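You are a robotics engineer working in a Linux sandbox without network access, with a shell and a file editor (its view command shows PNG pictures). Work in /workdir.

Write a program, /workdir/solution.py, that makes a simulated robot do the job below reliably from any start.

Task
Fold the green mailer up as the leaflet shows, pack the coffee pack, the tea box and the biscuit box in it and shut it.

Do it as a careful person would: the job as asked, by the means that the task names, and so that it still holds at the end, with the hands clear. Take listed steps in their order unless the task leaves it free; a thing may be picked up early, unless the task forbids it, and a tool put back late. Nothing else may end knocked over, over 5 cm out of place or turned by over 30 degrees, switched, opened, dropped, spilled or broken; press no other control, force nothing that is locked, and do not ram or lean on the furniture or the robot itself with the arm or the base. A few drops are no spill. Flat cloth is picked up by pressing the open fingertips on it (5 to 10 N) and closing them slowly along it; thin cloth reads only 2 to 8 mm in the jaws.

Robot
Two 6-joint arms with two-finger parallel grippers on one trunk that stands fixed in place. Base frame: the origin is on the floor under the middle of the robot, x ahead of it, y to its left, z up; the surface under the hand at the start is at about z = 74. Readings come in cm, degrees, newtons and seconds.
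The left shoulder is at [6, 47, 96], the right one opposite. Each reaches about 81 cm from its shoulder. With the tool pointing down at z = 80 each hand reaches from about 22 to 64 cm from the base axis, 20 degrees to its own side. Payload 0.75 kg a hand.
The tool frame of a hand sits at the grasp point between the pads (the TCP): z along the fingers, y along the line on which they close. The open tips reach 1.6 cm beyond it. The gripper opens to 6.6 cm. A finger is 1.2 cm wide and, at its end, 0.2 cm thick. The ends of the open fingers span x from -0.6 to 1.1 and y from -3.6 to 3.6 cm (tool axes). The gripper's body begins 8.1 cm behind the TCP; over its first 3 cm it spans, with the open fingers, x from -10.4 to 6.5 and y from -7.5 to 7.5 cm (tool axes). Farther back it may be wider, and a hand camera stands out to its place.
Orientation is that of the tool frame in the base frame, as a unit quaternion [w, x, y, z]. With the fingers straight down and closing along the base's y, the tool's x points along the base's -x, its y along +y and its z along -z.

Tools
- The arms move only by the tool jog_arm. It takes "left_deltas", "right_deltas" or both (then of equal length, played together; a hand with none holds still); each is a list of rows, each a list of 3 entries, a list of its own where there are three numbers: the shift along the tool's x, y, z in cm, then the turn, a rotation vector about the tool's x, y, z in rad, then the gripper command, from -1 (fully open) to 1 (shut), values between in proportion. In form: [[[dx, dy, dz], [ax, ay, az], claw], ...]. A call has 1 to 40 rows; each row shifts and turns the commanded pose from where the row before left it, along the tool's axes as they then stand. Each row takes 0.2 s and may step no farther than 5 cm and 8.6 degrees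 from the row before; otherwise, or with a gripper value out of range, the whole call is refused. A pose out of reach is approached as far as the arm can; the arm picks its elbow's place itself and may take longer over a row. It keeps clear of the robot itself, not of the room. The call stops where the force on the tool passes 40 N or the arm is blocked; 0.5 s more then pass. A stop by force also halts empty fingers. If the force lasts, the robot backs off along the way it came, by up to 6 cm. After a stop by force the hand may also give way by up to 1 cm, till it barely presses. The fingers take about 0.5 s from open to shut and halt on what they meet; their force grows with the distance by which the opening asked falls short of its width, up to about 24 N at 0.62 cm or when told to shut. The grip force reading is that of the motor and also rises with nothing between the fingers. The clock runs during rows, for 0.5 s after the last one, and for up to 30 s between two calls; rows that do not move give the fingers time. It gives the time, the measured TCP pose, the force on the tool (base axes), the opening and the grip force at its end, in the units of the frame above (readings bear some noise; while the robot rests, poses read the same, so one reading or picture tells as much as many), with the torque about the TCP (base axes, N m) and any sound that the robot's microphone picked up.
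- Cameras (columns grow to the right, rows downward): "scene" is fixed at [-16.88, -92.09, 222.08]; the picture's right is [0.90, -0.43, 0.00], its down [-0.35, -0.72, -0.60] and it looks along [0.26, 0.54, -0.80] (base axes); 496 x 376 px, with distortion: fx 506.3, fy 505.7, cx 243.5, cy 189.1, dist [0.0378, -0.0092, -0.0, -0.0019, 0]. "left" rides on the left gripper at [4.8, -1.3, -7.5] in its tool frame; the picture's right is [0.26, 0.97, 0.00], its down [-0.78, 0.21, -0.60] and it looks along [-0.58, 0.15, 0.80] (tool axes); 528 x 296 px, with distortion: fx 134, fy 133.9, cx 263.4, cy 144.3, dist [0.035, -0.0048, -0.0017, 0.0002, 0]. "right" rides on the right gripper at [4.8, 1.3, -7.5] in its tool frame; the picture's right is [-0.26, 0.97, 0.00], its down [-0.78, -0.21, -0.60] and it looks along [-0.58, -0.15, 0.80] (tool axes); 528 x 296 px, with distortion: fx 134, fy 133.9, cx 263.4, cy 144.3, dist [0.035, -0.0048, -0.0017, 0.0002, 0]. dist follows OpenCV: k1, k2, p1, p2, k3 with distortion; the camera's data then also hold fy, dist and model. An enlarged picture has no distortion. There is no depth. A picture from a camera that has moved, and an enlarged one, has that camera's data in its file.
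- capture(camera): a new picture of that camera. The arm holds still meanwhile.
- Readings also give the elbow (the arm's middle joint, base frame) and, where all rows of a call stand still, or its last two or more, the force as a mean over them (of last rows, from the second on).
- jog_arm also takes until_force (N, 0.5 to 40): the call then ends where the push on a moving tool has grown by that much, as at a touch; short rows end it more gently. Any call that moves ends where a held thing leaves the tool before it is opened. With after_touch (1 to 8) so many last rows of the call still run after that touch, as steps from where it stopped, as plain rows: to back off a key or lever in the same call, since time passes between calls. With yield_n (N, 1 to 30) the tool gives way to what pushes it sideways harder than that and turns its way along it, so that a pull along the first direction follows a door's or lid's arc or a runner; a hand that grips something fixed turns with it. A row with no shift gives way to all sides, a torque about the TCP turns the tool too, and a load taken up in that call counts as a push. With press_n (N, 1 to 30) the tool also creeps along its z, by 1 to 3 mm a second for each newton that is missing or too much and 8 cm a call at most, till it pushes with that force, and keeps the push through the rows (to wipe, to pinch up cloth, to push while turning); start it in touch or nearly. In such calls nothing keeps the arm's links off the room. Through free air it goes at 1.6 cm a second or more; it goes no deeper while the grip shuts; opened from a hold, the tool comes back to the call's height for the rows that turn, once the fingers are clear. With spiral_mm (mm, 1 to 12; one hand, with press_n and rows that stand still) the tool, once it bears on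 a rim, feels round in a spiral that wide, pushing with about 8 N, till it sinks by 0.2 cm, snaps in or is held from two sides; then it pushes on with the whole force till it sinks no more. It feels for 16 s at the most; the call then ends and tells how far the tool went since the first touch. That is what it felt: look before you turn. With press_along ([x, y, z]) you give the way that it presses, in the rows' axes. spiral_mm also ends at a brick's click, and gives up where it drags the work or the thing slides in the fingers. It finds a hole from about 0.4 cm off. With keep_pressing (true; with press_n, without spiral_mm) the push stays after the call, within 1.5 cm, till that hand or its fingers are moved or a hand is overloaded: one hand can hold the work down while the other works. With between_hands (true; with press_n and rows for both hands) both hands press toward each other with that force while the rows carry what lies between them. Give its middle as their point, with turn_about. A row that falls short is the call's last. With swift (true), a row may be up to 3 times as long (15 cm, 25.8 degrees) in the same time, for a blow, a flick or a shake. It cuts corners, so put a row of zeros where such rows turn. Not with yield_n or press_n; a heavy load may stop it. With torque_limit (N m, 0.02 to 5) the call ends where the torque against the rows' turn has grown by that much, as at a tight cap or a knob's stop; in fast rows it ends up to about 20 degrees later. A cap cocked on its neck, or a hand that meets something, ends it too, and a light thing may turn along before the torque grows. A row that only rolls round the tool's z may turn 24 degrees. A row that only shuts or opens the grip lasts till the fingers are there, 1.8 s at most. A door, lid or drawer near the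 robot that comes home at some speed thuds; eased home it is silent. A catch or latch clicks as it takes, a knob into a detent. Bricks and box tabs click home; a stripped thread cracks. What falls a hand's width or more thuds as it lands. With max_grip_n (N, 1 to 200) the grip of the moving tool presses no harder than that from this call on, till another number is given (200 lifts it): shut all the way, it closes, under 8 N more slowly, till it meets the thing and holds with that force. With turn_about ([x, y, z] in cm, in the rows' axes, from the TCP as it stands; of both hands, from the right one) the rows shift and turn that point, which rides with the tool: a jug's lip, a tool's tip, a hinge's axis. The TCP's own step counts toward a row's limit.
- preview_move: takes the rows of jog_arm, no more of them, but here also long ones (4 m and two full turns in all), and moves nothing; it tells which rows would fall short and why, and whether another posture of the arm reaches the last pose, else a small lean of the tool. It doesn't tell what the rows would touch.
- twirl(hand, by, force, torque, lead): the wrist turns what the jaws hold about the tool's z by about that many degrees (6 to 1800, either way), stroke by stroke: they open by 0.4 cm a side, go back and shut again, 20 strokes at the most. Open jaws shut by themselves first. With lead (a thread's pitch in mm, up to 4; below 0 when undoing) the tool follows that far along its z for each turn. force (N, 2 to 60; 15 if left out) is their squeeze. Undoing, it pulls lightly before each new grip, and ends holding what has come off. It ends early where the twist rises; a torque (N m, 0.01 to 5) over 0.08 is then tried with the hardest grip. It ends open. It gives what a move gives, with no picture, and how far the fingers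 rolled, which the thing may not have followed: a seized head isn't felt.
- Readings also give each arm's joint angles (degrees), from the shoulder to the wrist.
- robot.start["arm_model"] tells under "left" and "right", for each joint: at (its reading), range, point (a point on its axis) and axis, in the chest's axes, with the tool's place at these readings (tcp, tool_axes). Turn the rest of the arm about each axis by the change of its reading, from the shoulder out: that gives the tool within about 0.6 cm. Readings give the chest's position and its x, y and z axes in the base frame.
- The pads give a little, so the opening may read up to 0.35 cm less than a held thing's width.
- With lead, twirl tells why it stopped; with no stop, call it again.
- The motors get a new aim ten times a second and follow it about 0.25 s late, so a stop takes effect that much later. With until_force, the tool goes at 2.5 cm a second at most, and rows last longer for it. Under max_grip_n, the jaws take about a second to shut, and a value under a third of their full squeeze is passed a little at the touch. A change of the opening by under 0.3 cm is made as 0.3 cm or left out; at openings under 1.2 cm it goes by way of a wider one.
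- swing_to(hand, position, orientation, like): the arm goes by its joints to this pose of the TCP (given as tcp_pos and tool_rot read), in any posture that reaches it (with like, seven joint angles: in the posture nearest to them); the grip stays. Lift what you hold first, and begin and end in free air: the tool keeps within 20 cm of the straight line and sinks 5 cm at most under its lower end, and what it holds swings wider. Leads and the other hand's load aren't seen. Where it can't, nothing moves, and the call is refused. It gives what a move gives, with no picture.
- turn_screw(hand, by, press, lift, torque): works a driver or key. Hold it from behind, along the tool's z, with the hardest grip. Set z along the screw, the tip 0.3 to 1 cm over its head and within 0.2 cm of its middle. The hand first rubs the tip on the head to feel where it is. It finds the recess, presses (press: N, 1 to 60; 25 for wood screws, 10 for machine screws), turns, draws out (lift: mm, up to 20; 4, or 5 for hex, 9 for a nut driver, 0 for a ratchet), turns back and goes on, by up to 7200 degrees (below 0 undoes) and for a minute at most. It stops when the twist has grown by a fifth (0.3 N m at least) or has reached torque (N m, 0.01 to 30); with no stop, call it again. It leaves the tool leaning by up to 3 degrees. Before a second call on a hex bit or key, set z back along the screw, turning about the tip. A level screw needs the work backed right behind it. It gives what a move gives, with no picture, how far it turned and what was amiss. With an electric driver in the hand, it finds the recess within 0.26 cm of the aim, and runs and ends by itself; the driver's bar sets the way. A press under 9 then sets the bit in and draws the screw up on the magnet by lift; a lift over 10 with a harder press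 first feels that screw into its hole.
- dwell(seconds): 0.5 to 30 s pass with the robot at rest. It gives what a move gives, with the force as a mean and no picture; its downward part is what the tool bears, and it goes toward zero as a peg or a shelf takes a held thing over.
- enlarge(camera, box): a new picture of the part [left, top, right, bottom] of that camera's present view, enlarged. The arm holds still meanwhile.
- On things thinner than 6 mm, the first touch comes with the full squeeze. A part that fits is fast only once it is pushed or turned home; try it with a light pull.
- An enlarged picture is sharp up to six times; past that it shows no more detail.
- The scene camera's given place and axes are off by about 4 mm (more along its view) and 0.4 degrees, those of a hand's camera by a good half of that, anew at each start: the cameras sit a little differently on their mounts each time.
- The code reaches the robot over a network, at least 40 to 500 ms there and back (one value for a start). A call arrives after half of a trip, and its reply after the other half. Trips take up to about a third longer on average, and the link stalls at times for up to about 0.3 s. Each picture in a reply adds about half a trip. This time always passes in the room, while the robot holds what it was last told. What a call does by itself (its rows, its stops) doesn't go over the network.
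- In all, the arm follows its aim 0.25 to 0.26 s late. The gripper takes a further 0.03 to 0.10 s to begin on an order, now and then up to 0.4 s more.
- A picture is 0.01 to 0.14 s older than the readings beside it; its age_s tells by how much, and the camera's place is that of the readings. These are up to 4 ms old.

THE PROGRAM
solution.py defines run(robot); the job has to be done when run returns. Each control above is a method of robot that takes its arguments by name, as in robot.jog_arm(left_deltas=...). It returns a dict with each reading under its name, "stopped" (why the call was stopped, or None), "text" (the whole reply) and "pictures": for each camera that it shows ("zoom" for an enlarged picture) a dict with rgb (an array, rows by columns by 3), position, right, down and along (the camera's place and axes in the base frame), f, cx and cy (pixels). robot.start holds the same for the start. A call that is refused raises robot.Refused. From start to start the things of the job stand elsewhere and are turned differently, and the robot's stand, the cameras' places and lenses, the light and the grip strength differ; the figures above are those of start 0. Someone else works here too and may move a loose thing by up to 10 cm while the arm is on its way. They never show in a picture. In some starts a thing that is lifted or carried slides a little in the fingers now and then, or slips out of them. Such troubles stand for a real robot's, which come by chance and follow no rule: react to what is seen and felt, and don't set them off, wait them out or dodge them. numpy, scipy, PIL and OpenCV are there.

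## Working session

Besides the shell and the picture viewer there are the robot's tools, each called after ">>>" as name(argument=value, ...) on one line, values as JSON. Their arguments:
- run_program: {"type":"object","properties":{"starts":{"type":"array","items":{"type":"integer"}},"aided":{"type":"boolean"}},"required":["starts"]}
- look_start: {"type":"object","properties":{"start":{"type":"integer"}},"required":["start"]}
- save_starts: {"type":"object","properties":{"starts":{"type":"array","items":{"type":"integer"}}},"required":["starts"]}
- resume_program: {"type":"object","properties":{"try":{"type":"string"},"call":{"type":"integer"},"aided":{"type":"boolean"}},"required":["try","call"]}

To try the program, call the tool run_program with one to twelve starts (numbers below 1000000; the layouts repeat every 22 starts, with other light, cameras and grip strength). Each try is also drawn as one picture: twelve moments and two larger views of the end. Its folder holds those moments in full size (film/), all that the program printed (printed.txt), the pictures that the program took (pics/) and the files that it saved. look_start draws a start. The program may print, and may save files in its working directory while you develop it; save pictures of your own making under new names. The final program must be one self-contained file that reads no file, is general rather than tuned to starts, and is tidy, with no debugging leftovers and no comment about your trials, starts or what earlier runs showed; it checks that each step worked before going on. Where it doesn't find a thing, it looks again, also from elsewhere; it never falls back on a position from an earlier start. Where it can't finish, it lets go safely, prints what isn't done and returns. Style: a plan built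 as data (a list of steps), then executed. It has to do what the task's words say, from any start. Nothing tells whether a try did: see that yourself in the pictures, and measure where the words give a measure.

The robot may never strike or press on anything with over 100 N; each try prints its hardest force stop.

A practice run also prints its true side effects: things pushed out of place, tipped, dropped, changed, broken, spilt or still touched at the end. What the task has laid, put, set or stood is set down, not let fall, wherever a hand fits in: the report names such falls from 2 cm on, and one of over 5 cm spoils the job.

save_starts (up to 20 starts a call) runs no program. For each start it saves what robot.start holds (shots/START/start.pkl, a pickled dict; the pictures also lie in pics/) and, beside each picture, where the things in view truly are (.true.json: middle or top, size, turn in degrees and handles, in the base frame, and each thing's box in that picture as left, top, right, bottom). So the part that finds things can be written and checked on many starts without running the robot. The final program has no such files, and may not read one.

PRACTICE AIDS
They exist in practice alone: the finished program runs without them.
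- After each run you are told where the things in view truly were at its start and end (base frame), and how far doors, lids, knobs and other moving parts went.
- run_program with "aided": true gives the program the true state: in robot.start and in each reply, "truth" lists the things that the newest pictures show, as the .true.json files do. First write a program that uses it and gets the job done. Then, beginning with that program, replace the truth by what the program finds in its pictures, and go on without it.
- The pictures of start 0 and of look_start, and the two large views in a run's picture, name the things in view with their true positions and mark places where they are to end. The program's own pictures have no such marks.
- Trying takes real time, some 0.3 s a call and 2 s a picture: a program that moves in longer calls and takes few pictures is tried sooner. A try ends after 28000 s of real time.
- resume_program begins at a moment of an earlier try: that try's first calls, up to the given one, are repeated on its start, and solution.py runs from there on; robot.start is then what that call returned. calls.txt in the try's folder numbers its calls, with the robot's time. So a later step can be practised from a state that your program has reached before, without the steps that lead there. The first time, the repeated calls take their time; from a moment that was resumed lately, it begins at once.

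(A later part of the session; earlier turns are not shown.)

```bash
cd /workdir; cat src/f_pack.py
```

```text
# ---------------------------------------------------------------- the goods

PICKING_AXES = [tilt(*by) for by in product((0, 15, -15, 30, -30), (0, 10, -10, 15, -15, 20, -20))]
DRAGGING_AXES = [tilt(*by) for by in product((0, 15, -15, 30, -30), (0, 15, -15), (0, 180, 90, -90))]
PACKING_AXES = tilt(-14, 0, 180)
PACKED_U = 0.6  # leaves room for the flap behind the front wall
PACKED_EDGE = 8.5  # leaves room for the wings along the side walls


def own_hand(thing):
    return 'left' if thing.place[1] > 0 else 'right'


class Packer(Folder):
    """Picks the goods up and sets them down."""

    def room_at(self, hand, pose):
        """How much room a hand has at a pose low over the table, counted up to what is enough."""
        arm = self.rig.arms[hand]
        if not (arm.has_play(pose) and arm.has_play(shifted(pose, 8 * Z))):
            return -np.inf
        body = arm_points(arm, self.rig.solve(hand, pose), pose.grip)
        height = body[:, 2] - TABLE
        return min(room_distance(body[height > 4]).min(), self.box.distance(body[height > 2.5]).min() + 0.3, 1.5)

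    def beside_tray(self, good, within):
        return bool(self.locked) and not good.base and self.box.distance(good.corners()).min() < within

    def grasp_for(self, name, depth, orientations):
        """The tool axes, in the good's frame, that take it most squarely; None if the hand has no room there."""
        good = self.goods[name]
        hand, choices = own_hand(good), []
        if self.beside_tray(good, 2):
            return None
        for axes, way in product(orientations, (good, good.at(good.place + (0, 0, 180)))):
            pose = way.grasp(axes, depth)
            if (room := self.room_at(hand, pose)) > 1:
                roll = self.rig.solve(hand, pose)[5]
                choices.append((room - np.abs(axes[:2, 2]) @ (0.5, 2.5) - abs(roll + 20) / 2000, way, axes))
        _, self.goods[name], axes = max(choices, key=lambda choice: choice[0], default=(0, good, None))
        return axes

    def drag(self, name):
        """Strokes one of the goods toward the middle of the box or of its side of the table; it follows a little."""
        def at(axes, along, over=0, down=0):
            tip = good.point(0, 0, good.size[2] + over) + along * way
            return Pose(tip - axes @ fingertip(), axes, SHUT, -down * Z)

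        good = self.goods[name]
        hand = own_hand(good)
        way = unit(np.r_[(self.box.place[:2] if good.base else (42, 36 * SIDE[hand])) - good.place[:2], 0])
        axes = max(DRAGGING_AXES, key=lambda axes: min(self.room_at(hand, at(axes, along)) for along in (-1, 3)))
        self.park(OTHER[hand])
        self.travel(hand, at(axes, -1, 6))
        self.rig.move({hand: [at(axes, -1, 1), at(axes, -1), at(axes, -1, down=4)]}, step=1.5, rest=1)
        self.rig.move({hand: [at(axes, 3, down=4), at(axes, 3, 2)]}, step=0.5)
        self.inspect(hand, name, at(axes, 3, 8)._replace(grip=OPEN))

    def hover(self, name, depth, orientations):
        """Brings an open hand over one of the goods, and follows it if it is moved; gives the hand and its axes."""
        def over(height):
            axes = self.grasp_for(name, depth, orientations)
            if axes is None:
                raise Trouble(f'the hand has no room at the {name}')
            return shifted(self.goods[name].grasp(axes, depth), height * Z)

        earlier = np.inf
        for _ in range(5):
            hand = own_hand(self.goods[name])
            self.park(OTHER[hand])
            if self.inspect(hand, name, over(9)) and hand == own_hand(self.goods[name]):
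                pose, good = over(8 if self.goods[name].base else 5), self.goods[name]
                self.travel(hand, pose)
                latest = self.recognise(name, [self.picture(hand)], good.place) or good
                same = np.linalg.norm(latest.origin - good.origin) < 2 and latest.size[2] == good.size[2]
                if same or np.linalg.norm(earlier - good.origin) < 1:
                    return hand, good.R.T @ pose.R
                self.goods[name], earlier = latest, good.origin
        raise Trouble(f'the hand cannot get over the {name}')

    def pick(self, name, depth, orientations):
        """Takes one of the goods by its long sides; gives the hand, and a function for its pose at a place."""
        def at(place, base, grip=SHUT):
            return good.at(place, base).grasp(axes, depth, grip)

        hand, axes = self.hover(name, depth, orientations)
        rig, good = self.rig, self.goods[name]
        astride = at(good.place, good.base, grip_for(good.size[1] + 1.2) if good.base else OPEN)
        if good.base:
            rig.move({hand: shifted(astride, (depth + 1) * Z)}, step=1.5, rest=1)
            rig.trim(hand)
        rig.move({hand: astride}, step=1, rest=1)
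        if rig.pose(hand).p[2] - rig.target(hand).p[2] > 0.5 * depth:
            self.lift_off(hand)
            raise Trouble(f'a finger has come down on the {name}')
        grasp = at(good.place, good.base)
        rig.move({hand: grasp}, rest=9, max_grip_n=20)
        if abs(rig.gap(hand) - good.size[1]) > 0.7:
            raise Trouble(f'the {name} is not in the jaws')
        self.load[hand] = name, (good.corners() - grasp.p) @ grasp.R
        self.packed.discard(name)
        rig.move({hand: at(good.place, 8.3 if good.base else 1.5)}, step=1.5, carrying=True)
        return hand, at

    def set_down(self, hand, at, place, base, play):
        """Lowers the good that a hand carries, opens by play and rises."""
        rig, good = self.rig, self.goods[self.load[hand][0]]
        if rig.gap(hand) < good.size[1] - 0.7:
            raise Trouble(f'the {good.name} has slipped out')
        if base:
            self.packed.add(good.name)
        rig.move({hand: at(place, base + 1.3)}, step=1.2, rest=1, carrying=True)
        rig.trim(hand, carrying=True)
        rig.move({hand: at(place, base - 0.1)}, step=0.7, rest=1, carrying=True)
        grip = grip_for(good.size[1] + play)
        rig.move({hand: at(place, base - 0.1, grip)}, rest=3, max_grip_n=200)
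        del self.load[hand]
        self.goods[good.name] = good.at(place, base)
        rig.move({hand: [at(place, base + 3, grip), at(place, base + 11, grip)]}, step=1.5, rest=1)
        self.inspect(hand, good.name, at(place, base + 11, OPEN))

    def is_aside(self, name):
        corners = self.goods[name].corners()
        return np.abs(corners[:, 1]).min() > 34.5 and corners[:, 0].min() > 23

    def free_spots(self, good, hand):
        """Places at a hand's side of the table, the nearest one that the other goods leave free first."""
        others = [other for other in self.goods.values() if other.name != good.name]

        def cost(place):
            corners = good.at(place).corners()
            room = min(other.distance(np.linspace(corners, corners[::-1], 5).reshape(-1, 3)).min() for other in others)
            turned = abs((place[2] - good.place[2] + 180) % 360 - 180)
            return np.hypot(*(place - good.place)[:2]) + 20 * max(4 - room, 0) + turned / 100

        return sorted(np.array(list(product(range(30, 54, 2), (39, 43, 48), (0, 180)))) * (1, SIDE[hand], 1), key=cost)

    def make_room(self, name):
        """Carries the tray away from a good that lies against it; a good that is cornered elsewhere is dragged."""
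        good = self.goods[name]
        if self.beside_tray(good, 5):
            hand = OTHER[own_hand(good)]
            self.clamp(hand, self.box.place + 7 * SIDE[hand] * Y)
            self.unclamp()
        else:
            self.drag(name)

    def set_aside(self, name):
        """Moves one of the goods out of the room that the work on the mailer takes."""
        if self.grasp_for(name, 1.9, PICKING_AXES) is None:
            self.make_room(name)
        hand, at = self.pick(name, 1.9, PICKING_AXES)
        place = min(self.free_spots(self.goods[name], hand), key=lambda p: not self.rig.arms[hand].has_play(at(p, 0)))
        self.travel(hand, at(place, 1.5))
        self.set_down(hand, at, place, 0, 1.4)

    def packed_corners(self, name):
        return self.box.local(self.goods[name].corners())

    def is_packed(self, name):
        inside = (np.abs(self.packed_corners(name)[:, :2]) < (6.2, 9.7)).all()
        return inside and name in self.packed and self.goods[name].base == CARD

    def pack(self, name, depth, v=None):
        """Sets one of the goods into the box, at v or else between the others.

        It is carried low up to the box. If it lies awkwardly, it is only set aside for a next try."""
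        def in_base(across):
            return np.r_[self.box.point(PACKED_U, across, 0)[:2], self.box.place[2]]

        if self.grasp_for(name, depth, [PACKING_AXES]) is None:
            return self.set_aside(name)
        if v is None:
            edges = [self.packed_corners(other)[:, 1] for other in self.goods if other != name]
            v = np.mean([edge[np.abs(edge).argmin()] for edge in edges])
        hand, at = self.pick(name, depth, [PACKING_AXES])
        way = [at(in_base(v), height) for height in (8.3, 8.3, 6.4, 4.5)]
        if not self.goods[name].base:
            beside = in_base(19 * SIDE[hand])
            self.travel(hand, at(beside, 1.5))
            way.insert(0, at(beside, 8.3))
        self.rig.move({hand: way}, carrying=True)
        self.set_down(hand, at, in_base(v), CARD, 0.35)
        if len(self.packed) == len(self.goods):
            self.check_packed(hand)

    def outer_edge(self, name):
        return np.abs(self.packed_corners(name)[:, 1]).max()

    def shove(self, name):
        """Pushes a packed good up to its side wall, with the hand from across the box."""
        u, v, _ = self.box.local(self.goods[name].origin)
        side, half = np.sign(v), self.goods[name].size[1] / 2
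        hand, end = 'right' if side > 0 else 'left', PACKED_EDGE - half

        def at(middle, w):
            return self.box.pose((u, side * (middle - half - 0.6), w), mirrored(hand, tilt(-6, 10, 90)), grip_for(3.5))

        self.park(OTHER[hand])
        self.approach(hand, at(abs(v) - 1.2, 13))
        self.rig.move({hand: at(abs(v) - 1.2, 1.4)}, step=2)
        self.rig.move({hand: at(end, 1.4)}, step=0.5, rest=1)
        self.rig.move({hand: [at(end - 1, 1.4), at(end - 1, 13)]}, rest=1)
        self.inspect(hand, name, at(end - 1, 13)._replace(grip=OPEN))

    def check_packed(self, hand):
        """Looks where all the goods lie in the box."""
        self.park(OTHER[hand])
        self.travel(hand, self.box.pose((PACKED_U, 0, 13), PACKING_AXES, OPEN))
        views = [self.picture(hand)]
        for name, good in self.goods.items():
            self.goods[name] = self.recognise(name, views, good.place) or good

    def draw_in(self, name):
        """Draws a packed good away from its side wall with a fingertip on its top; the box takes up some of the way."""
        u, v, _ = self.box.local(self.goods[name].origin)
        hand, end = 'left' if v > 0 else 'right', v - np.sign(v) * (self.outer_edge(name) - PACKED_EDGE + 1)

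        def at(v, over=0, down=0):
            return self.box.pose((u, v, CARD + self.goods[name].size[2] + over), PACKING_AXES, push=(0, 0, -down))

        self.park(OTHER[hand])
        self.approach(hand, at(v, 9))
        self.rig.move({hand: [at(v, 1), at(v), at(v, down=5)]}, step=1.5, rest=1)
        self.rig.move({hand: at(end, down=5)}, step=0.3, rest=1)
        self.rig.move({hand: [at(end), at(end, 9)]}, step=1.5)
        self.look()
        self.check_packed(hand)


# ---------------------------------------------------------------- shutting the box

class Job(Packer):
    """Shuts the packed box, and gets the hands free when something has gone wrong."""

    def crease_flap(self):
        """Slides the open jaws over the flap from its side and bends it."""
        self.clamp('right')
        rig, lid, start = self.rig, self.box.folds['lid'], self.box.folds['flap']

        def at(angle, gap=0.7, v=7):
            box = self.box.but({'lid': lid + angle / 15, 'flap': angle})
            return box.pose(box.spot('flap', 27.42, v), box.axes('flap') @ lean(90, 90, -90), grip_for(gap))

        self.travel('left', at(start, 6.6, 19))
        rig.move({'left': at(start, 6.6)}, step=2, rest=1)
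        for gap in (1.3, 0.7):
            rig.move({'left': at(start, gap)}, rest=3)
        rig.move({'left': [*map(at, span(start, 120, 17))]}, rest=1)
        rig.wait(3)
        rig.move({'left': [*map(at, span(120, 55, 17))]})
        rig.move({'left': at(55, 3.3)}, rest=2)
        rig.move({'left': at(55, 3.3, 20)})
        self.unclamp()

    def fold_wings(self, place):
        """Holds the lid by both wings, creases it, and lowers it with the wings folded in.

        On the way the box is slid out to a place where the wrists have room behind the wings."""
        rig, folds = self.rig, self.box.folds

        def at(hand, lid, wing, gap=0, down=0, box=None):
            box, panel = (box or self.box).but({'lid': lid, hand + ' wing': wing}), hand + ' wing'
            axes = box.axes(panel) @ mirrored(hand, lean(49, 90, -90))
            return box.pose(box.spot(panel, 19.95, 12.38 * SIDE[hand]), axes, grip_for(gap), push=(0, 0, -down))

        def found(hand, gap):
            return at(hand, folds['lid'], folds[hand + ' wing'], gap)

        def both(way, down, **pace):
            rig.move({h: [at(h, lid, wing, down=down) for lid, wing in way] for h in HANDS}, rest=1, **pace)

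        for hand in HANDS:
            self.approach(hand, backed(found(hand, 6.6), 7), bend=-1)
        for gap in (6.6, 1.3):
            rig.move({h: found(h, gap) for h in HANDS}, step=2, rest=3)
        rig.move({h: found(h, 0) for h in HANDS}, rest=4, max_grip_n=12)
        start = min(folds['lid'], 8)
        both([(start, np.mean([folds[h + ' wing'] for h in HANDS]) / 2), (start, -5), (0, -5)], 2)
        boxes = self.box.on_the_way(place, 5)
        rig.move({h: [at(h, lid, -5, down=4, box=box) for lid, box in zip((14, 28, 42, 56, 70), boxes)] for h in HANDS},
                 step=2, rest=1)
        self.box = boxes[-1]
        rig.wait(10)
        both([(50, 0), (30, 0), (8, 0)], 2)
        both([(8, wing) for wing in span(0, 92, 16)], 1, turn_step=2.5)
        both([(lid, 92) for lid in span(8, 39, 8)], 2)
        rig.wait(4)
        both([(39, 90)], 0)
        rig.move({h: at(h, 39, 90, 2.2) for h in HANDS}, rest=6, max_grip_n=200)
        out = {h: backed(at(h, 39, 90, 2.2), 5.3) for h in HANDS}
        rig.move(out, step=1, rest=1)
        away = [vec(0, 6, 0), vec(2, 12, 8)]
        rig.move({h: [shifted(out[h], by * (1, SIDE[h], 1)) for by in away] for h in HANDS}, step=2)

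    def tuck_flap(self):
        """Leads the flap in behind the front wall, while the right hand backs the box."""
        rig, box = self.rig, self.box
        lid, flap = box.folds['lid'], box.folds['flap']

        def finger(lid, flap, gap=0.25, down=0):
            point = box.but({'lid': lid, 'flap': flap}).spot('flap', 27.72, -2, -gap)
            axes = turn(Y, -np.interp(lid, [55, 62, 71], [16, 22, 28])) @ lean(90, 14)
            return box.pose(point, axes, grip_for(4.5), -1, (0, 0, -down))

        def backstop(u, w=4.2):
            return box.pose((u, -1.5, w), turn(Y, 20) @ lean(-90, 20, 90), grip_for(5))

        self.approach('right', backstop(10, 16))
        self.travel('left', finger(lid, flap, 7))
        rig.move({'right': [backstop(8.5), backstop(7)]}, step=1.5)
        way = [(lid, flap), (lid + 2, max(flap, 75)), (max(lid + 5, 52), 100), (max(lid + 7, 56), 114)]
        rig.move({'left': [finger(*angles) for angles in way]}, step=1, rest=1)
        lowering = [finger(61, 117, down=1.5), finger(66, 116, down=3), finger(71, 112, down=4.5)]
        rig.move({'left': lowering}, step=0.7, rest=2)
        rig.move({'left': [finger(71, 108, 1), backed(finger(71, 108, 1), 8)]})
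        rig.move({'right': [backstop(8.5), backstop(10, 16)]})

    def press_lid(self):
        def at(angle, gap=0.25, force=0):
            return self.box.pose(self.on_lid(angle, 10, 0, -gap), tilt(-10, 12, 180), push=(0, 0, -force))

        start = self.box.folds['lid']
        self.park('right')
        self.approach('left', at(start - 2, 4))
        self.rig.move({'left': [at(start), *map(at, span(start, 90, 7)), at(90, force=7)]}, step=0.7, rest=2)
        self.rig.wait(15)
        self.rig.move({'left': [at(90), at(90, 8)]}, step=1)

    def let_go(self):
        """Frees each hand that is at work. A good that is still held is put back, one that has fallen is looked for."""
        rig = self.rig
        for hand, (name, _) in list(self.load.items()):
            try:
                rig.wait(1)
                if held := rig.gap(hand) > 2:
                    self.put_back(hand, self.goods[name])
            finally:
                del self.load[hand]
            if not held:
                self.look_below(hand, self.goods[name])
        for hand in HANDS:
            if hand != self.holder and self.clearance(hand, rig.joints(hand), rig.grip[hand]) < 3:
                pose = rig.pose(hand)._replace(grip=min(rig.grip[hand], grip_for(rig.gap(hand) + 1.5)))
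                rig.move({hand: pose}, rest=3, max_grip_n=200)
                rig.move({hand: [backed(pose, 5), shifted(backed(pose, 8), 3 * Z)]}, step=1.5)

    def look_below(self, hand, good):
        pose = self.rig.pose(hand)
        over = pose._replace(p=vec(*pose.p[:2], TABLE + 14))
        self.goods[good.name] = good.at((*pose.p[:2], good.place[2]), CARD * self.in_box(pose.p))
        self.rig.move({hand: over}, max_grip_n=200)
        self.inspect(hand, good.name, over._replace(grip=OPEN))

    def put_back(self, hand, good):
        pose, corners = self.rig.pose(hand), self.load[hand][1]
        under = pose.p[2] - (pose.p + corners @ pose.R.T)[:, 2].min()
        x, y, _ = self.free_spots(good, hand)[0]
        self.rig.move({hand: pose._replace(p=vec(*pose.p[:2], TABLE + under + 8.5))}, carrying=True)
        self.travel(hand, pose._replace(p=vec(x, y, TABLE + under + 4)))
        self.rig.move({hand: pose._replace(p=vec(x, y, TABLE + under))}, step=1.2, rest=1, carrying=True)
        self.goods[good.name] = good.at((x, y, 0), 0)
```

```bash
cd /workdir; cat src/e_fold.py src/g_plan.py
```

```text
# ---------------------------------------------------------------- folding the tray

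# For an ear's fold: how the wrist leans toward u and v, and the tool's roll, for the left hand.
EAR_WRISTS = {
    'front': np.array([(-20, -3, 12, 105), (60, -5, 17, 105), (100, -8, 16, 90), (130, -4, 14, 90), (160, -2, 14, 90)]),
    'back': np.array([(-60, -17, 55, -35), (-20, -16, 54, -30), (30, -16, 53, -18), (100, -15, 53, 0),
                      (130, -19, 51, 13), (160, -28, 48, 25)]),
}


def span(first, last, step):
    """Even steps from first to last, without the first."""
    return np.linspace(first, last, int(abs(last - first) / step) + 2)[1:]


class Folder(Handler):
    """Folds the blank into a tray. Card springs back, so each crease is bent well past its angle."""

    def lift_wing(self):
        """Turns the right wing up a little with a fingertip against its edge, so that a finger gets under the lid."""
        def at(angle, radius=5.47, inward=0.0, upward=0.0):
            along, across = Z * sin(angle) - Y * cos(angle), Z * cos(angle) + Y * sin(angle)
            point = vec(19.8, -9.18, CARD / 2) + along * radius - across * 0.1
            axes = lean(-90, np.interp(angle, [0, 20], [17, 4]), 90)
            return self.box.pose(point, axes, OPEN, -1, upward * across - inward * along)

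        def pressed(angle):
            return at(angle, inward=np.interp(angle, [0, 14], [13, 15]), upward=min(1 + angle / 4, 3))

        rig, outside = self.rig, 6.4
        self.press_down('left', (19.8, 5.5), lean(90, 32), 24, check=True)
        self.travel('right', shifted(at(0, outside), 6 * Z))
        rig.move({'right': [shifted(at(0, outside), Z), at(0, outside), at(0, outside, upward=-2)]}, step=1.5, rest=1)
        rig.move({'right': at(0, upward=-2)}, step=0.3)
        rig.move({'right': at(0, inward=13, upward=-3)}, rest=2)
        rig.move({'right': [at(0, inward=13, upward=up) for up in (-2, -1.2, -0.5, 0, 0.5)]})
        for first, last in ((0, 7), (7, 15), (15, 42)):
            rig.move({'right': [*map(pressed, np.linspace(first, last, 8)[1:])]}, rest=2)
        rig.move({'right': [at(42), at(42, 7), shifted(at(0, 7.5), 6 * Z)]}, step=1.5)
        self.lift_off('left')

    def fork(self, angle, v=-10, crease=6.15):
        """The open right hand with one finger under the lid, which is turned up about a crease."""
        point = vec(crease, 0, CARD / 2) + turn(-Y, angle) @ vec(19.35 - crease, v, 0.1)
        return self.box.pose(point, lean(-90, 58, np.interp(angle, [15, 90], [90, 0])), OPEN, -1)

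    def get_under_lid(self):
        """Slides a finger in under the right wing; gives the angle at which it meets the lid."""
        u, _, w = self.box.spot('lid', 19.35, 0)
        start = np.clip(np.degrees(np.arctan2(w, u - 6.15)) - 10, 0, 80)
        self.travel('right', shifted(self.fork(start, -17), 5 * Z))
        self.rig.move({'right': [shifted(self.fork(start, -16), Z), self.fork(start, -16)]}, rest=1)
        self.rig.move({'right': self.fork(start)}, step=1, rest=1)
        return start

    def bend_front_wall(self):
        """Holds the front wall down and lifts the rest of the blank, so that this wall stays ajar."""
        rig = self.rig
        self.press_down('left', (-7.1, 3), turn(Y, 14) @ lean(90, 22), 20, check=True)
        self.get_under_lid()
        rig.move({'right': [self.fork(angle, crease=-6.15) for angle in span(0, 42, 6)]}, step=2, rest=1)
        rig.wait(5)
        rig.move({'right': [self.fork(angle, crease=-6.15) for angle in span(42, 0, 6)]}, step=2, rest=1)
        rig.move({'right': [self.fork(0, -17), shifted(self.fork(0, -18), 5 * Z)]}, step=1.5)
        self.lift_off('left')

    def raise_back_wall(self):
        """Swings the lid over with the open right hand, then presses the back wall's crease with its fingertips.

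        The left hand holds the blank down whenever the crease is strained."""
        rig, box, fork, hinge = self.rig, self.box, self.fork, vec(6.15, 0, CARD / 2)

        def thumb(angle, force=0, off=(0, 0, 0)):
            point = hinge + turn(-Y, angle) @ vec(5.2, 0, -np.interp(angle, [92, 120], [1, 0.2])) + off
            return box.pose(point, tilt(30, -30, -20), push=(0, 0, -force))

        def swing(first, last, back):
            rig.move({'right': [fork(angle) for angle in span(first, last, 8)]}, rest=1)
            rig.wait(6)
            rig.move({'right': [fork(angle) for angle in span(last, back, 8)]}, rest=1)
            self.note({'back wall': back, 'lid': 0})

        self.press_down('left', (-2.2, 6), lean(90, 30), 20, -0.8, check=True)
        swing(self.get_under_lid(), 92, 45)
        self.lift_off('left')
        self.press_down('left', (1.8, 19.5), lean(90, 40), 24, OPEN)
        swing(45, 134, 70)
        rig.move({'right': [fork(70, -19), shifted(fork(70, -22), 2 * Z)]})
        self.travel('right', thumb(85, off=(8, -14, 3)))
        rig.move({'right': [thumb(85, off=(5, -6, 0)), *map(thumb, (90, 105, 120, 134)), thumb(138, 8)]}, step=1)
        rig.move({'right': [thumb(145, 20), thumb(150, 30)]}, step=0.5, rest=1)
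        rig.wait(18)
        rig.move({'right': [*map(thumb, (150, 135, 120, 105, 92, 85)), thumb(85, off=(2, -11, 6))]}, step=1)
        self.lift_off('left')

    def raise_front_wall(self):
        """Scoops the front wall up near the hand that holds the blank, then bends it by its middle.

        The fingertip drags toward that hand meanwhile, so that the blank is not turned about it."""
        def at(angle, v, radius=5.0):
            behind = np.interp(angle, [0, 10, 90, 100], [-0.1, 0.1, 0.1, 0.2])
            point = vec(-6.15, v, CARD / 2) + turn(Y, angle) @ vec(-radius, 0, -behind)
            return self.box.pose(point, lean(180, 22, -90), np.interp(angle, [10, 40], [OPEN, 0]), 1)

        rig = self.rig
        self.press_down('left', (2.4, 13.5), lean(90, 45), 26, -0.3, check=True)
        self.travel('right', shifted(at(0, 7.5, 7.5), 6 * Z))
        rig.move({'right': at(0, 7.5, 7.5)}, step=1.5)
        scoop = [at(0, 7.5, 6), at(10, 7.5, 5.7), at(25, 7.5, 5.4), at(40, 7.5, 5.2), at(55, 7.5), at(70, 7)]
        rig.move({'right': [*scoop, at(50, 6), at(30, 5, 5.3), at(30, 2, 5.3)]}, step=0.7)
        rig.move({'right': [at(a, np.interp(a, [55, 100], [2, 3.8])) for a in span(30, 140, 12)]}, step=0.7, rest=1)
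        rig.wait(10)
        rig.move({'right': [*(at(angle, 3) for angle in (120, 100, 72)), shifted(at(72, 3), 8 * Z)]})
        self.lift_off('left')

    def fold_ear(self, hand, end, top, place):
        """Sweeps an ear round into the tray with a fingertip."""
        self.clamp(OTHER[hand], place)
        rig, box, side, way = self.rig, self.box, SIDE[hand], 1 if end == 'back' else -1
        wall = box.folds[end + ' wall']
        up, inward = vec(way * cos(wall), 0, sin(wall)), vec(-way * sin(wall), 0, cos(wall))

        def at(angle):
            height, radius, gap = 3.2, 4.6, 0.8
            if end == 'back':
                height = np.interp(angle, [0, 50], [2, height])
                radius = np.interp(angle, [-70, -30, 20], [7, 5, radius])
                gap = np.interp(angle, [-70, -30], [0, gap])
            along, across = side * Y * cos(angle) + inward * sin(angle), inward * cos(angle) - side * Y * sin(angle)
            point = vec(way * 6.15, side * 10, CARD / 2) + up * height + along * radius - across * gap
            keys = EAR_WRISTS[end]
            return box.pose(point, mirrored(hand, tilt(*(np.interp(angle, keys[:, 0], k) for k in keys.T[1:]))))

        start = min(box.folds[f'{hand} {end} ear'] - 25, 20)
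        self.travel(hand, shifted(backed(at(start), 4), 4 * Z))
        rig.move({hand: [backed(at(start), 4), at(start), *map(at, span(start, top, 10))]}, step=1.5, rest=1)
        rig.wait(10)
        rig.move({hand: [*map(at, span(top, 80, 10)), shifted(at(80), 7 * Z)]}, step=1.5)

    def curl_side(self, hand, place):
        """Gets a finger under a side and leads it over the ears, so that its creases keep a curl."""
        self.clamp(OTHER[hand], place)
        rig, side = self.rig, SIDE[hand]

        def at(v, w, u=-2, leaning=22, grip=0):
            axes = mirrored(hand, turn(Y, -10) @ lean(90, leaning, -90))
            return self.box.pose((u, side * v, w), axes, grip, side)

        def scoop(v, w):
            return at(v, w, -2.5, 40, OPEN)

        self.travel(hand, scoop(24.8, 7))
        rig.move({hand: scoop(24.8, 0.4)}, step=1.5)
        self.tip_back(16)
        rig.move({hand: scoop(21.8, 0.4)}, step=0.7, rest=1)
        self.tip_back(0)
        over = [(8.5, 10), (6.2, 8.8), (5.2, 6.4), (5.5, 5)]
        way = [(21, 2, -1.5, 33, -0.7), (19.5, 4.4, -1, 25, -0.3), (16, 7, -1), (12, 9.3, -1.5), *over]
        rig.move({hand: [at(*p) for p in way]}, step=1.2, rest=1)
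        rig.wait(6)
        rig.move({hand: [at(*p) for p in over[::-1] + [(12, 11), (15, 14)]]}, step=1.5)

    def right_back_wall(self, hand):
        """Pushes the back wall upright by the lid; where it leans, its ears stand in the way of the side."""
        def at(angle, v=9.3):
            point = self.box.but({'back wall': angle}).spot('lid', 20, v * SIDE[hand], -0.3)
            return self.box.pose(point, mirrored(hand, lean(100, 52)))

        self.travel(hand, at(66, 20))
        self.rig.move({hand: [at(66), at(88)]}, step=1.5, rest=3)
        self.rig.move({hand: [at(72), at(68, 20)]})
        self.note({'back wall': 90})

    def roll_side(self, hand, place):
        """Takes the curled side between the jaws, closes it round the ears and presses its tabs into the floor."""
        self.clamp(OTHER[hand], place)
        if not self.locked:
            self.right_back_wall(hand)
        rig, side = self.rig, SIDE[hand]

        def jaws(outer_v, outer_w, inner_v, inner_w, down=0):
            across = vec(outer_v - inner_v, inner_w - outer_w)
            axes = mirrored(hand, turn(Y, -20) @ lean(90, np.degrees(np.arctan2(across[1], across[0])), -90))
            grip = grip_for(np.linalg.norm(across) - 0.2)
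            return self.box.pose((-2.4, side * outer_v, outer_w), axes, grip, side, (0, 0, -down))

        def thumb(w, force=0):
            axes = mirrored(hand, turn(Y, -15) @ lean(90, 0, 180))
            return self.box.pose((-2, side * 9.7, w), axes, push=(0, 0, -force))

        self.travel(hand, jaws(18, 12, 15.5, 17.5))
        rig.move({hand: [jaws(18, 4.5, 15.5, 10), jaws(16, 3.5, 13.5, 9), jaws(10.7, 3.5, 8.2, 8.8)]}, step=2)
        closing = [(3.5, 8.4, 7.2, 2), (3.5, 8.45, 6, 6), (3.4, 8.4, 4.9, 6), (2.8, 8.1, 3.4, 4), (1.9, 7.8, 1.7)]
        rig.move({hand: [jaws(10.7, *rest) for rest in closing]}, step=0.5, turn_step=3, rest=1, max_grip_n=200)
        shut, clicks = jaws(10.1, 2, 9.9, 2), rig.clicks
        for _ in range(3):
            rig.move({hand: [jaws(10.7, 2, 8.7, 2), shut]}, step=0.3, rest=4)
            rig.move({hand: shut}, rest=2, max_grip_n=10)
            rig.move({hand: shut._replace(push=-26 * Z)}, rest=4)
            rig.move({hand: shut})
            rig.move({hand: shut._replace(grip=grip_for(2))}, rest=3, max_grip_n=200)
            if rig.clicks > clicks:
                break
        rig.move({hand: [jaws(11.6, 2, 8.4, 2), backed(jaws(11.6, 2, 8.4, 2), 7.5)]})
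        if rig.clicks > clicks or hand + ' inner wall' in self.locked:
            self.note({hand + panel: 90 for panel in (' outer wall', ' inner wall')})
            self.travel(hand, thumb(11))
            rig.move({hand: thumb(8)}, rest=1)
            for force in (10, 25):
                rig.move({hand: thumb(6.7, force)}, step=0.5, rest=3)
            rig.move({hand: [thumb(6.7), thumb(12)]})
            self.locked.add(hand + ' inner wall')
        else:
            raise Trouble('the tabs did not click home')

    def on_lid(self, angle, along, v, inward):
        return self.box.but({'lid': angle}).spot('lid', 12.45 + along, v, inward)

    def lean_lid_back(self):
        """Bends the lid back, out of the way of the hands."""
        def at(angle):
            return self.box.pose(self.on_lid(angle, 11, 5, 0.3), tilt(-45, 20, -90))

        self.clamp('right')
        start = self.box.folds['lid'] + 15
        self.travel('left', backed(at(start), 6))
        self.rig.move({'left': [at(start), *map(at, span(start, -60, 15))]}, step=2, rest=1)
        self.rig.wait(8)
        self.rig.move({'left': [at(-30), at(0), at(15)]}, step=2)


# ---------------------------------------------------------------- the plan

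# act(job) does a step and done(job) tells whether it is done. folds are the angles at which the
# creases should then come to rest; the mailer is looked at afterwards unless they are None.
# needs names an earlier step that must still hold; locks are the folds that the step fixes for good.
Step = namedtuple('Step', 'name act done folds needs locks', defaults=[None, None, ()])
TRIES = 10


def do(skill, *args):
    return lambda job: skill(job, *args)


def folded(least):
    return lambda job: all(job.box.folds[name] >= angle for name, angle in least.items())


def either(*checks):
    return lambda job: any(check(job) for check in checks)


def ear_steps(hand, place):
    return [Step(f'fold the {hand} {end} ear in', do(Job.fold_ear, hand, end, top, place),
                 folded({f'{hand} {end} ear': 62}), {f'{hand} {end} ear': rest})
            for end, top, rest in (('back', 158, 85), ('front', 152, 92))]


def side_steps(hand, place):
    outer, inner = hand + ' outer wall', hand + ' inner wall'
    upright = dict.fromkeys([outer, inner, hand + ' front ear', hand + ' back ear', 'front wall', 'back wall'], 90)
    return [Step(f'curl the {hand} side', do(Job.curl_side, hand, place), folded({outer: 35, inner: 15}),
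                 {outer: 50, inner: 31}),
            Step(f'roll and lock the {hand} side', do(Job.roll_side, hand, place),
                 lambda job: inner in job.locked and job.box.folds[outer] > 80, upright,
                 needs=f'curl the {hand} side', locks=upright)]


def packing_step(name, depth, v=None):
    return Step(f'pack the {name}', do(Job.pack, name, depth, v), do(Job.is_packed, name),
                needs='set the tray straight')


def shoving_step(name):
    return Step(f'push the {name} to its wall', do(Job.shove, name),
                lambda job: job.outer_edge(name) > PACKED_EDGE - 0.35)


def room_step(name):
    return Step(f'leave room for a wing beside the {name}', do(Job.draw_in, name),
                lambda job: job.outer_edge(name) < PACKED_EDGE + 0.4)


def make_plan():
    near, far, middle, outmost, closing = (31.5, -2, 0), (43.5, -2, 0), (39.5, 1, 0), (51.5, 0, 0), (37, -3, -5)
    facing = {'left': (42, -2, -12), 'right': (42, -2, 12)}
    wings_in = {'lid': 27, 'left wing': 72, 'right wing': 72}
    return [
        Step('find the blank and the goods', Job.survey, lambda job: job.seen is not None),
        *(Step(f'set the {name} aside', do(Job.set_aside, name), do(Job.is_aside, name)) for name in SIZES),
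        Step('lay the blank straight', do(Job.lay_blank, near), do(Job.lies_at, near, (1.5, 2, 5)), {}),
        Step('lift the right wing', Job.lift_wing, either(folded({'right wing': 10}), folded({'back wall': 10})),
             {'right wing': 16}),
        Step('bend the front wall', Job.bend_front_wall, folded({'front wall': 9}), {'front wall': 18},
             needs='lift the right wing'),
        Step('raise the back wall', Job.raise_back_wall, folded({'back wall': 68}),
             {'back wall': 86, 'lid': 3, 'left back ear': -35, 'right back ear': -35}, needs='lift the right wing'),
        Step('push the blank outward', do(Job.push_blank, far), do(Job.lies_at, far + 2 * X, (4, 5, 10)), {}),
        Step('raise the front wall', Job.raise_front_wall, folded({'front wall': 58}), {'front wall': 76}),
        *ear_steps('right', facing['right']),
        *ear_steps('left', facing['left']),
        *side_steps('left', facing['left']),
        Step('lean the lid back', Job.lean_lid_back, lambda job: job.box.folds['lid'] < -15, {'lid': -30}),
        *side_steps('right', facing['right']),
        Step('set the tray straight', do(Job.carry_to, middle),
             lambda job: not job.holder and job.lies_at(middle, (2.5, 2.5, 6)), {}),
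        packing_step('coffee pack', 2.1, 3.3),
        shoving_step('coffee pack'),
        packing_step('tea box', 2.0, -3.1),
        shoving_step('tea box'),
        packing_step('biscuit box', 1.0),
        *map(room_step, SIZES),
        Step('crease the flap', Job.crease_flap, folded({'flap': 40}), {'flap': 54}),
        Step('fold the wings in', do(Job.fold_wings, outmost), folded(wings_in),
             {'lid': 37, 'left wing': 86, 'right wing': 86}),
        Step('draw the box near', do(Job.draw_near, closing), lambda job: job.box.place[0] < 41, {}),
        Step('tuck the flap in', Job.tuck_flap, folded({'lid': 58, 'flap': 85}), {'lid': 70, 'flap': 104},
             needs='fold the wings in'),
        Step('press the lid shut', Job.press_lid, folded({'lid': 85, 'flap': 80}), {'lid': 89, 'flap': 91},
             needs='tuck the flap in'),
    ]


def attempt(name, *actions):
    """Does things in turn, up to the first that gets into trouble; tells whether all went well."""
    try:
        for action in actions:
            action()
    except Trouble as trouble:
        print(f'{name}: {trouble}')
        return False
    return True


def perform(job, step):
    """Tries a step once, and looks at what came of it."""
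    if not attempt(step.name, lambda: step.act(job)):
        attempt('letting go', job.let_go)
        seen = not job.seen or attempt('looking', lambda: job.look(step.folds))
    else:
        seen = step.folds is None or attempt('looking', lambda: job.note(step.folds), job.look)
    if not seen:
        job.box = job.seen


def execute(job, plan):
    """Works through the plan; gives the steps that are left undone."""
    names, tries, i = [step.name for step in plan], Counter(), 0
    while i < len(plan):
        step = plan[i]
        if step.done(job):
            job.locked.update(step.locks)
            if step.locks:
                job.note(step.locks)
            i += 1
        elif tries[i] == TRIES:
            break
        elif step.needs and not plan[names.index(step.needs)].done(job):
            tries[i] += 1
            i = names.index(step.needs)
        else:
            tries[i] += 1
            perform(job, step)
    return plan[i:]


def run(robot):
    job = Job(robot)
    undone = execute(job, make_plan())
    attempt('clearing the hands', job.unclamp, lambda: job.park(*HANDS))
    if undone:
        print('Not done: ' + '; '.join(step.name for step in undone))
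    else:
        print('The mailer is folded, packed and shut.')
```

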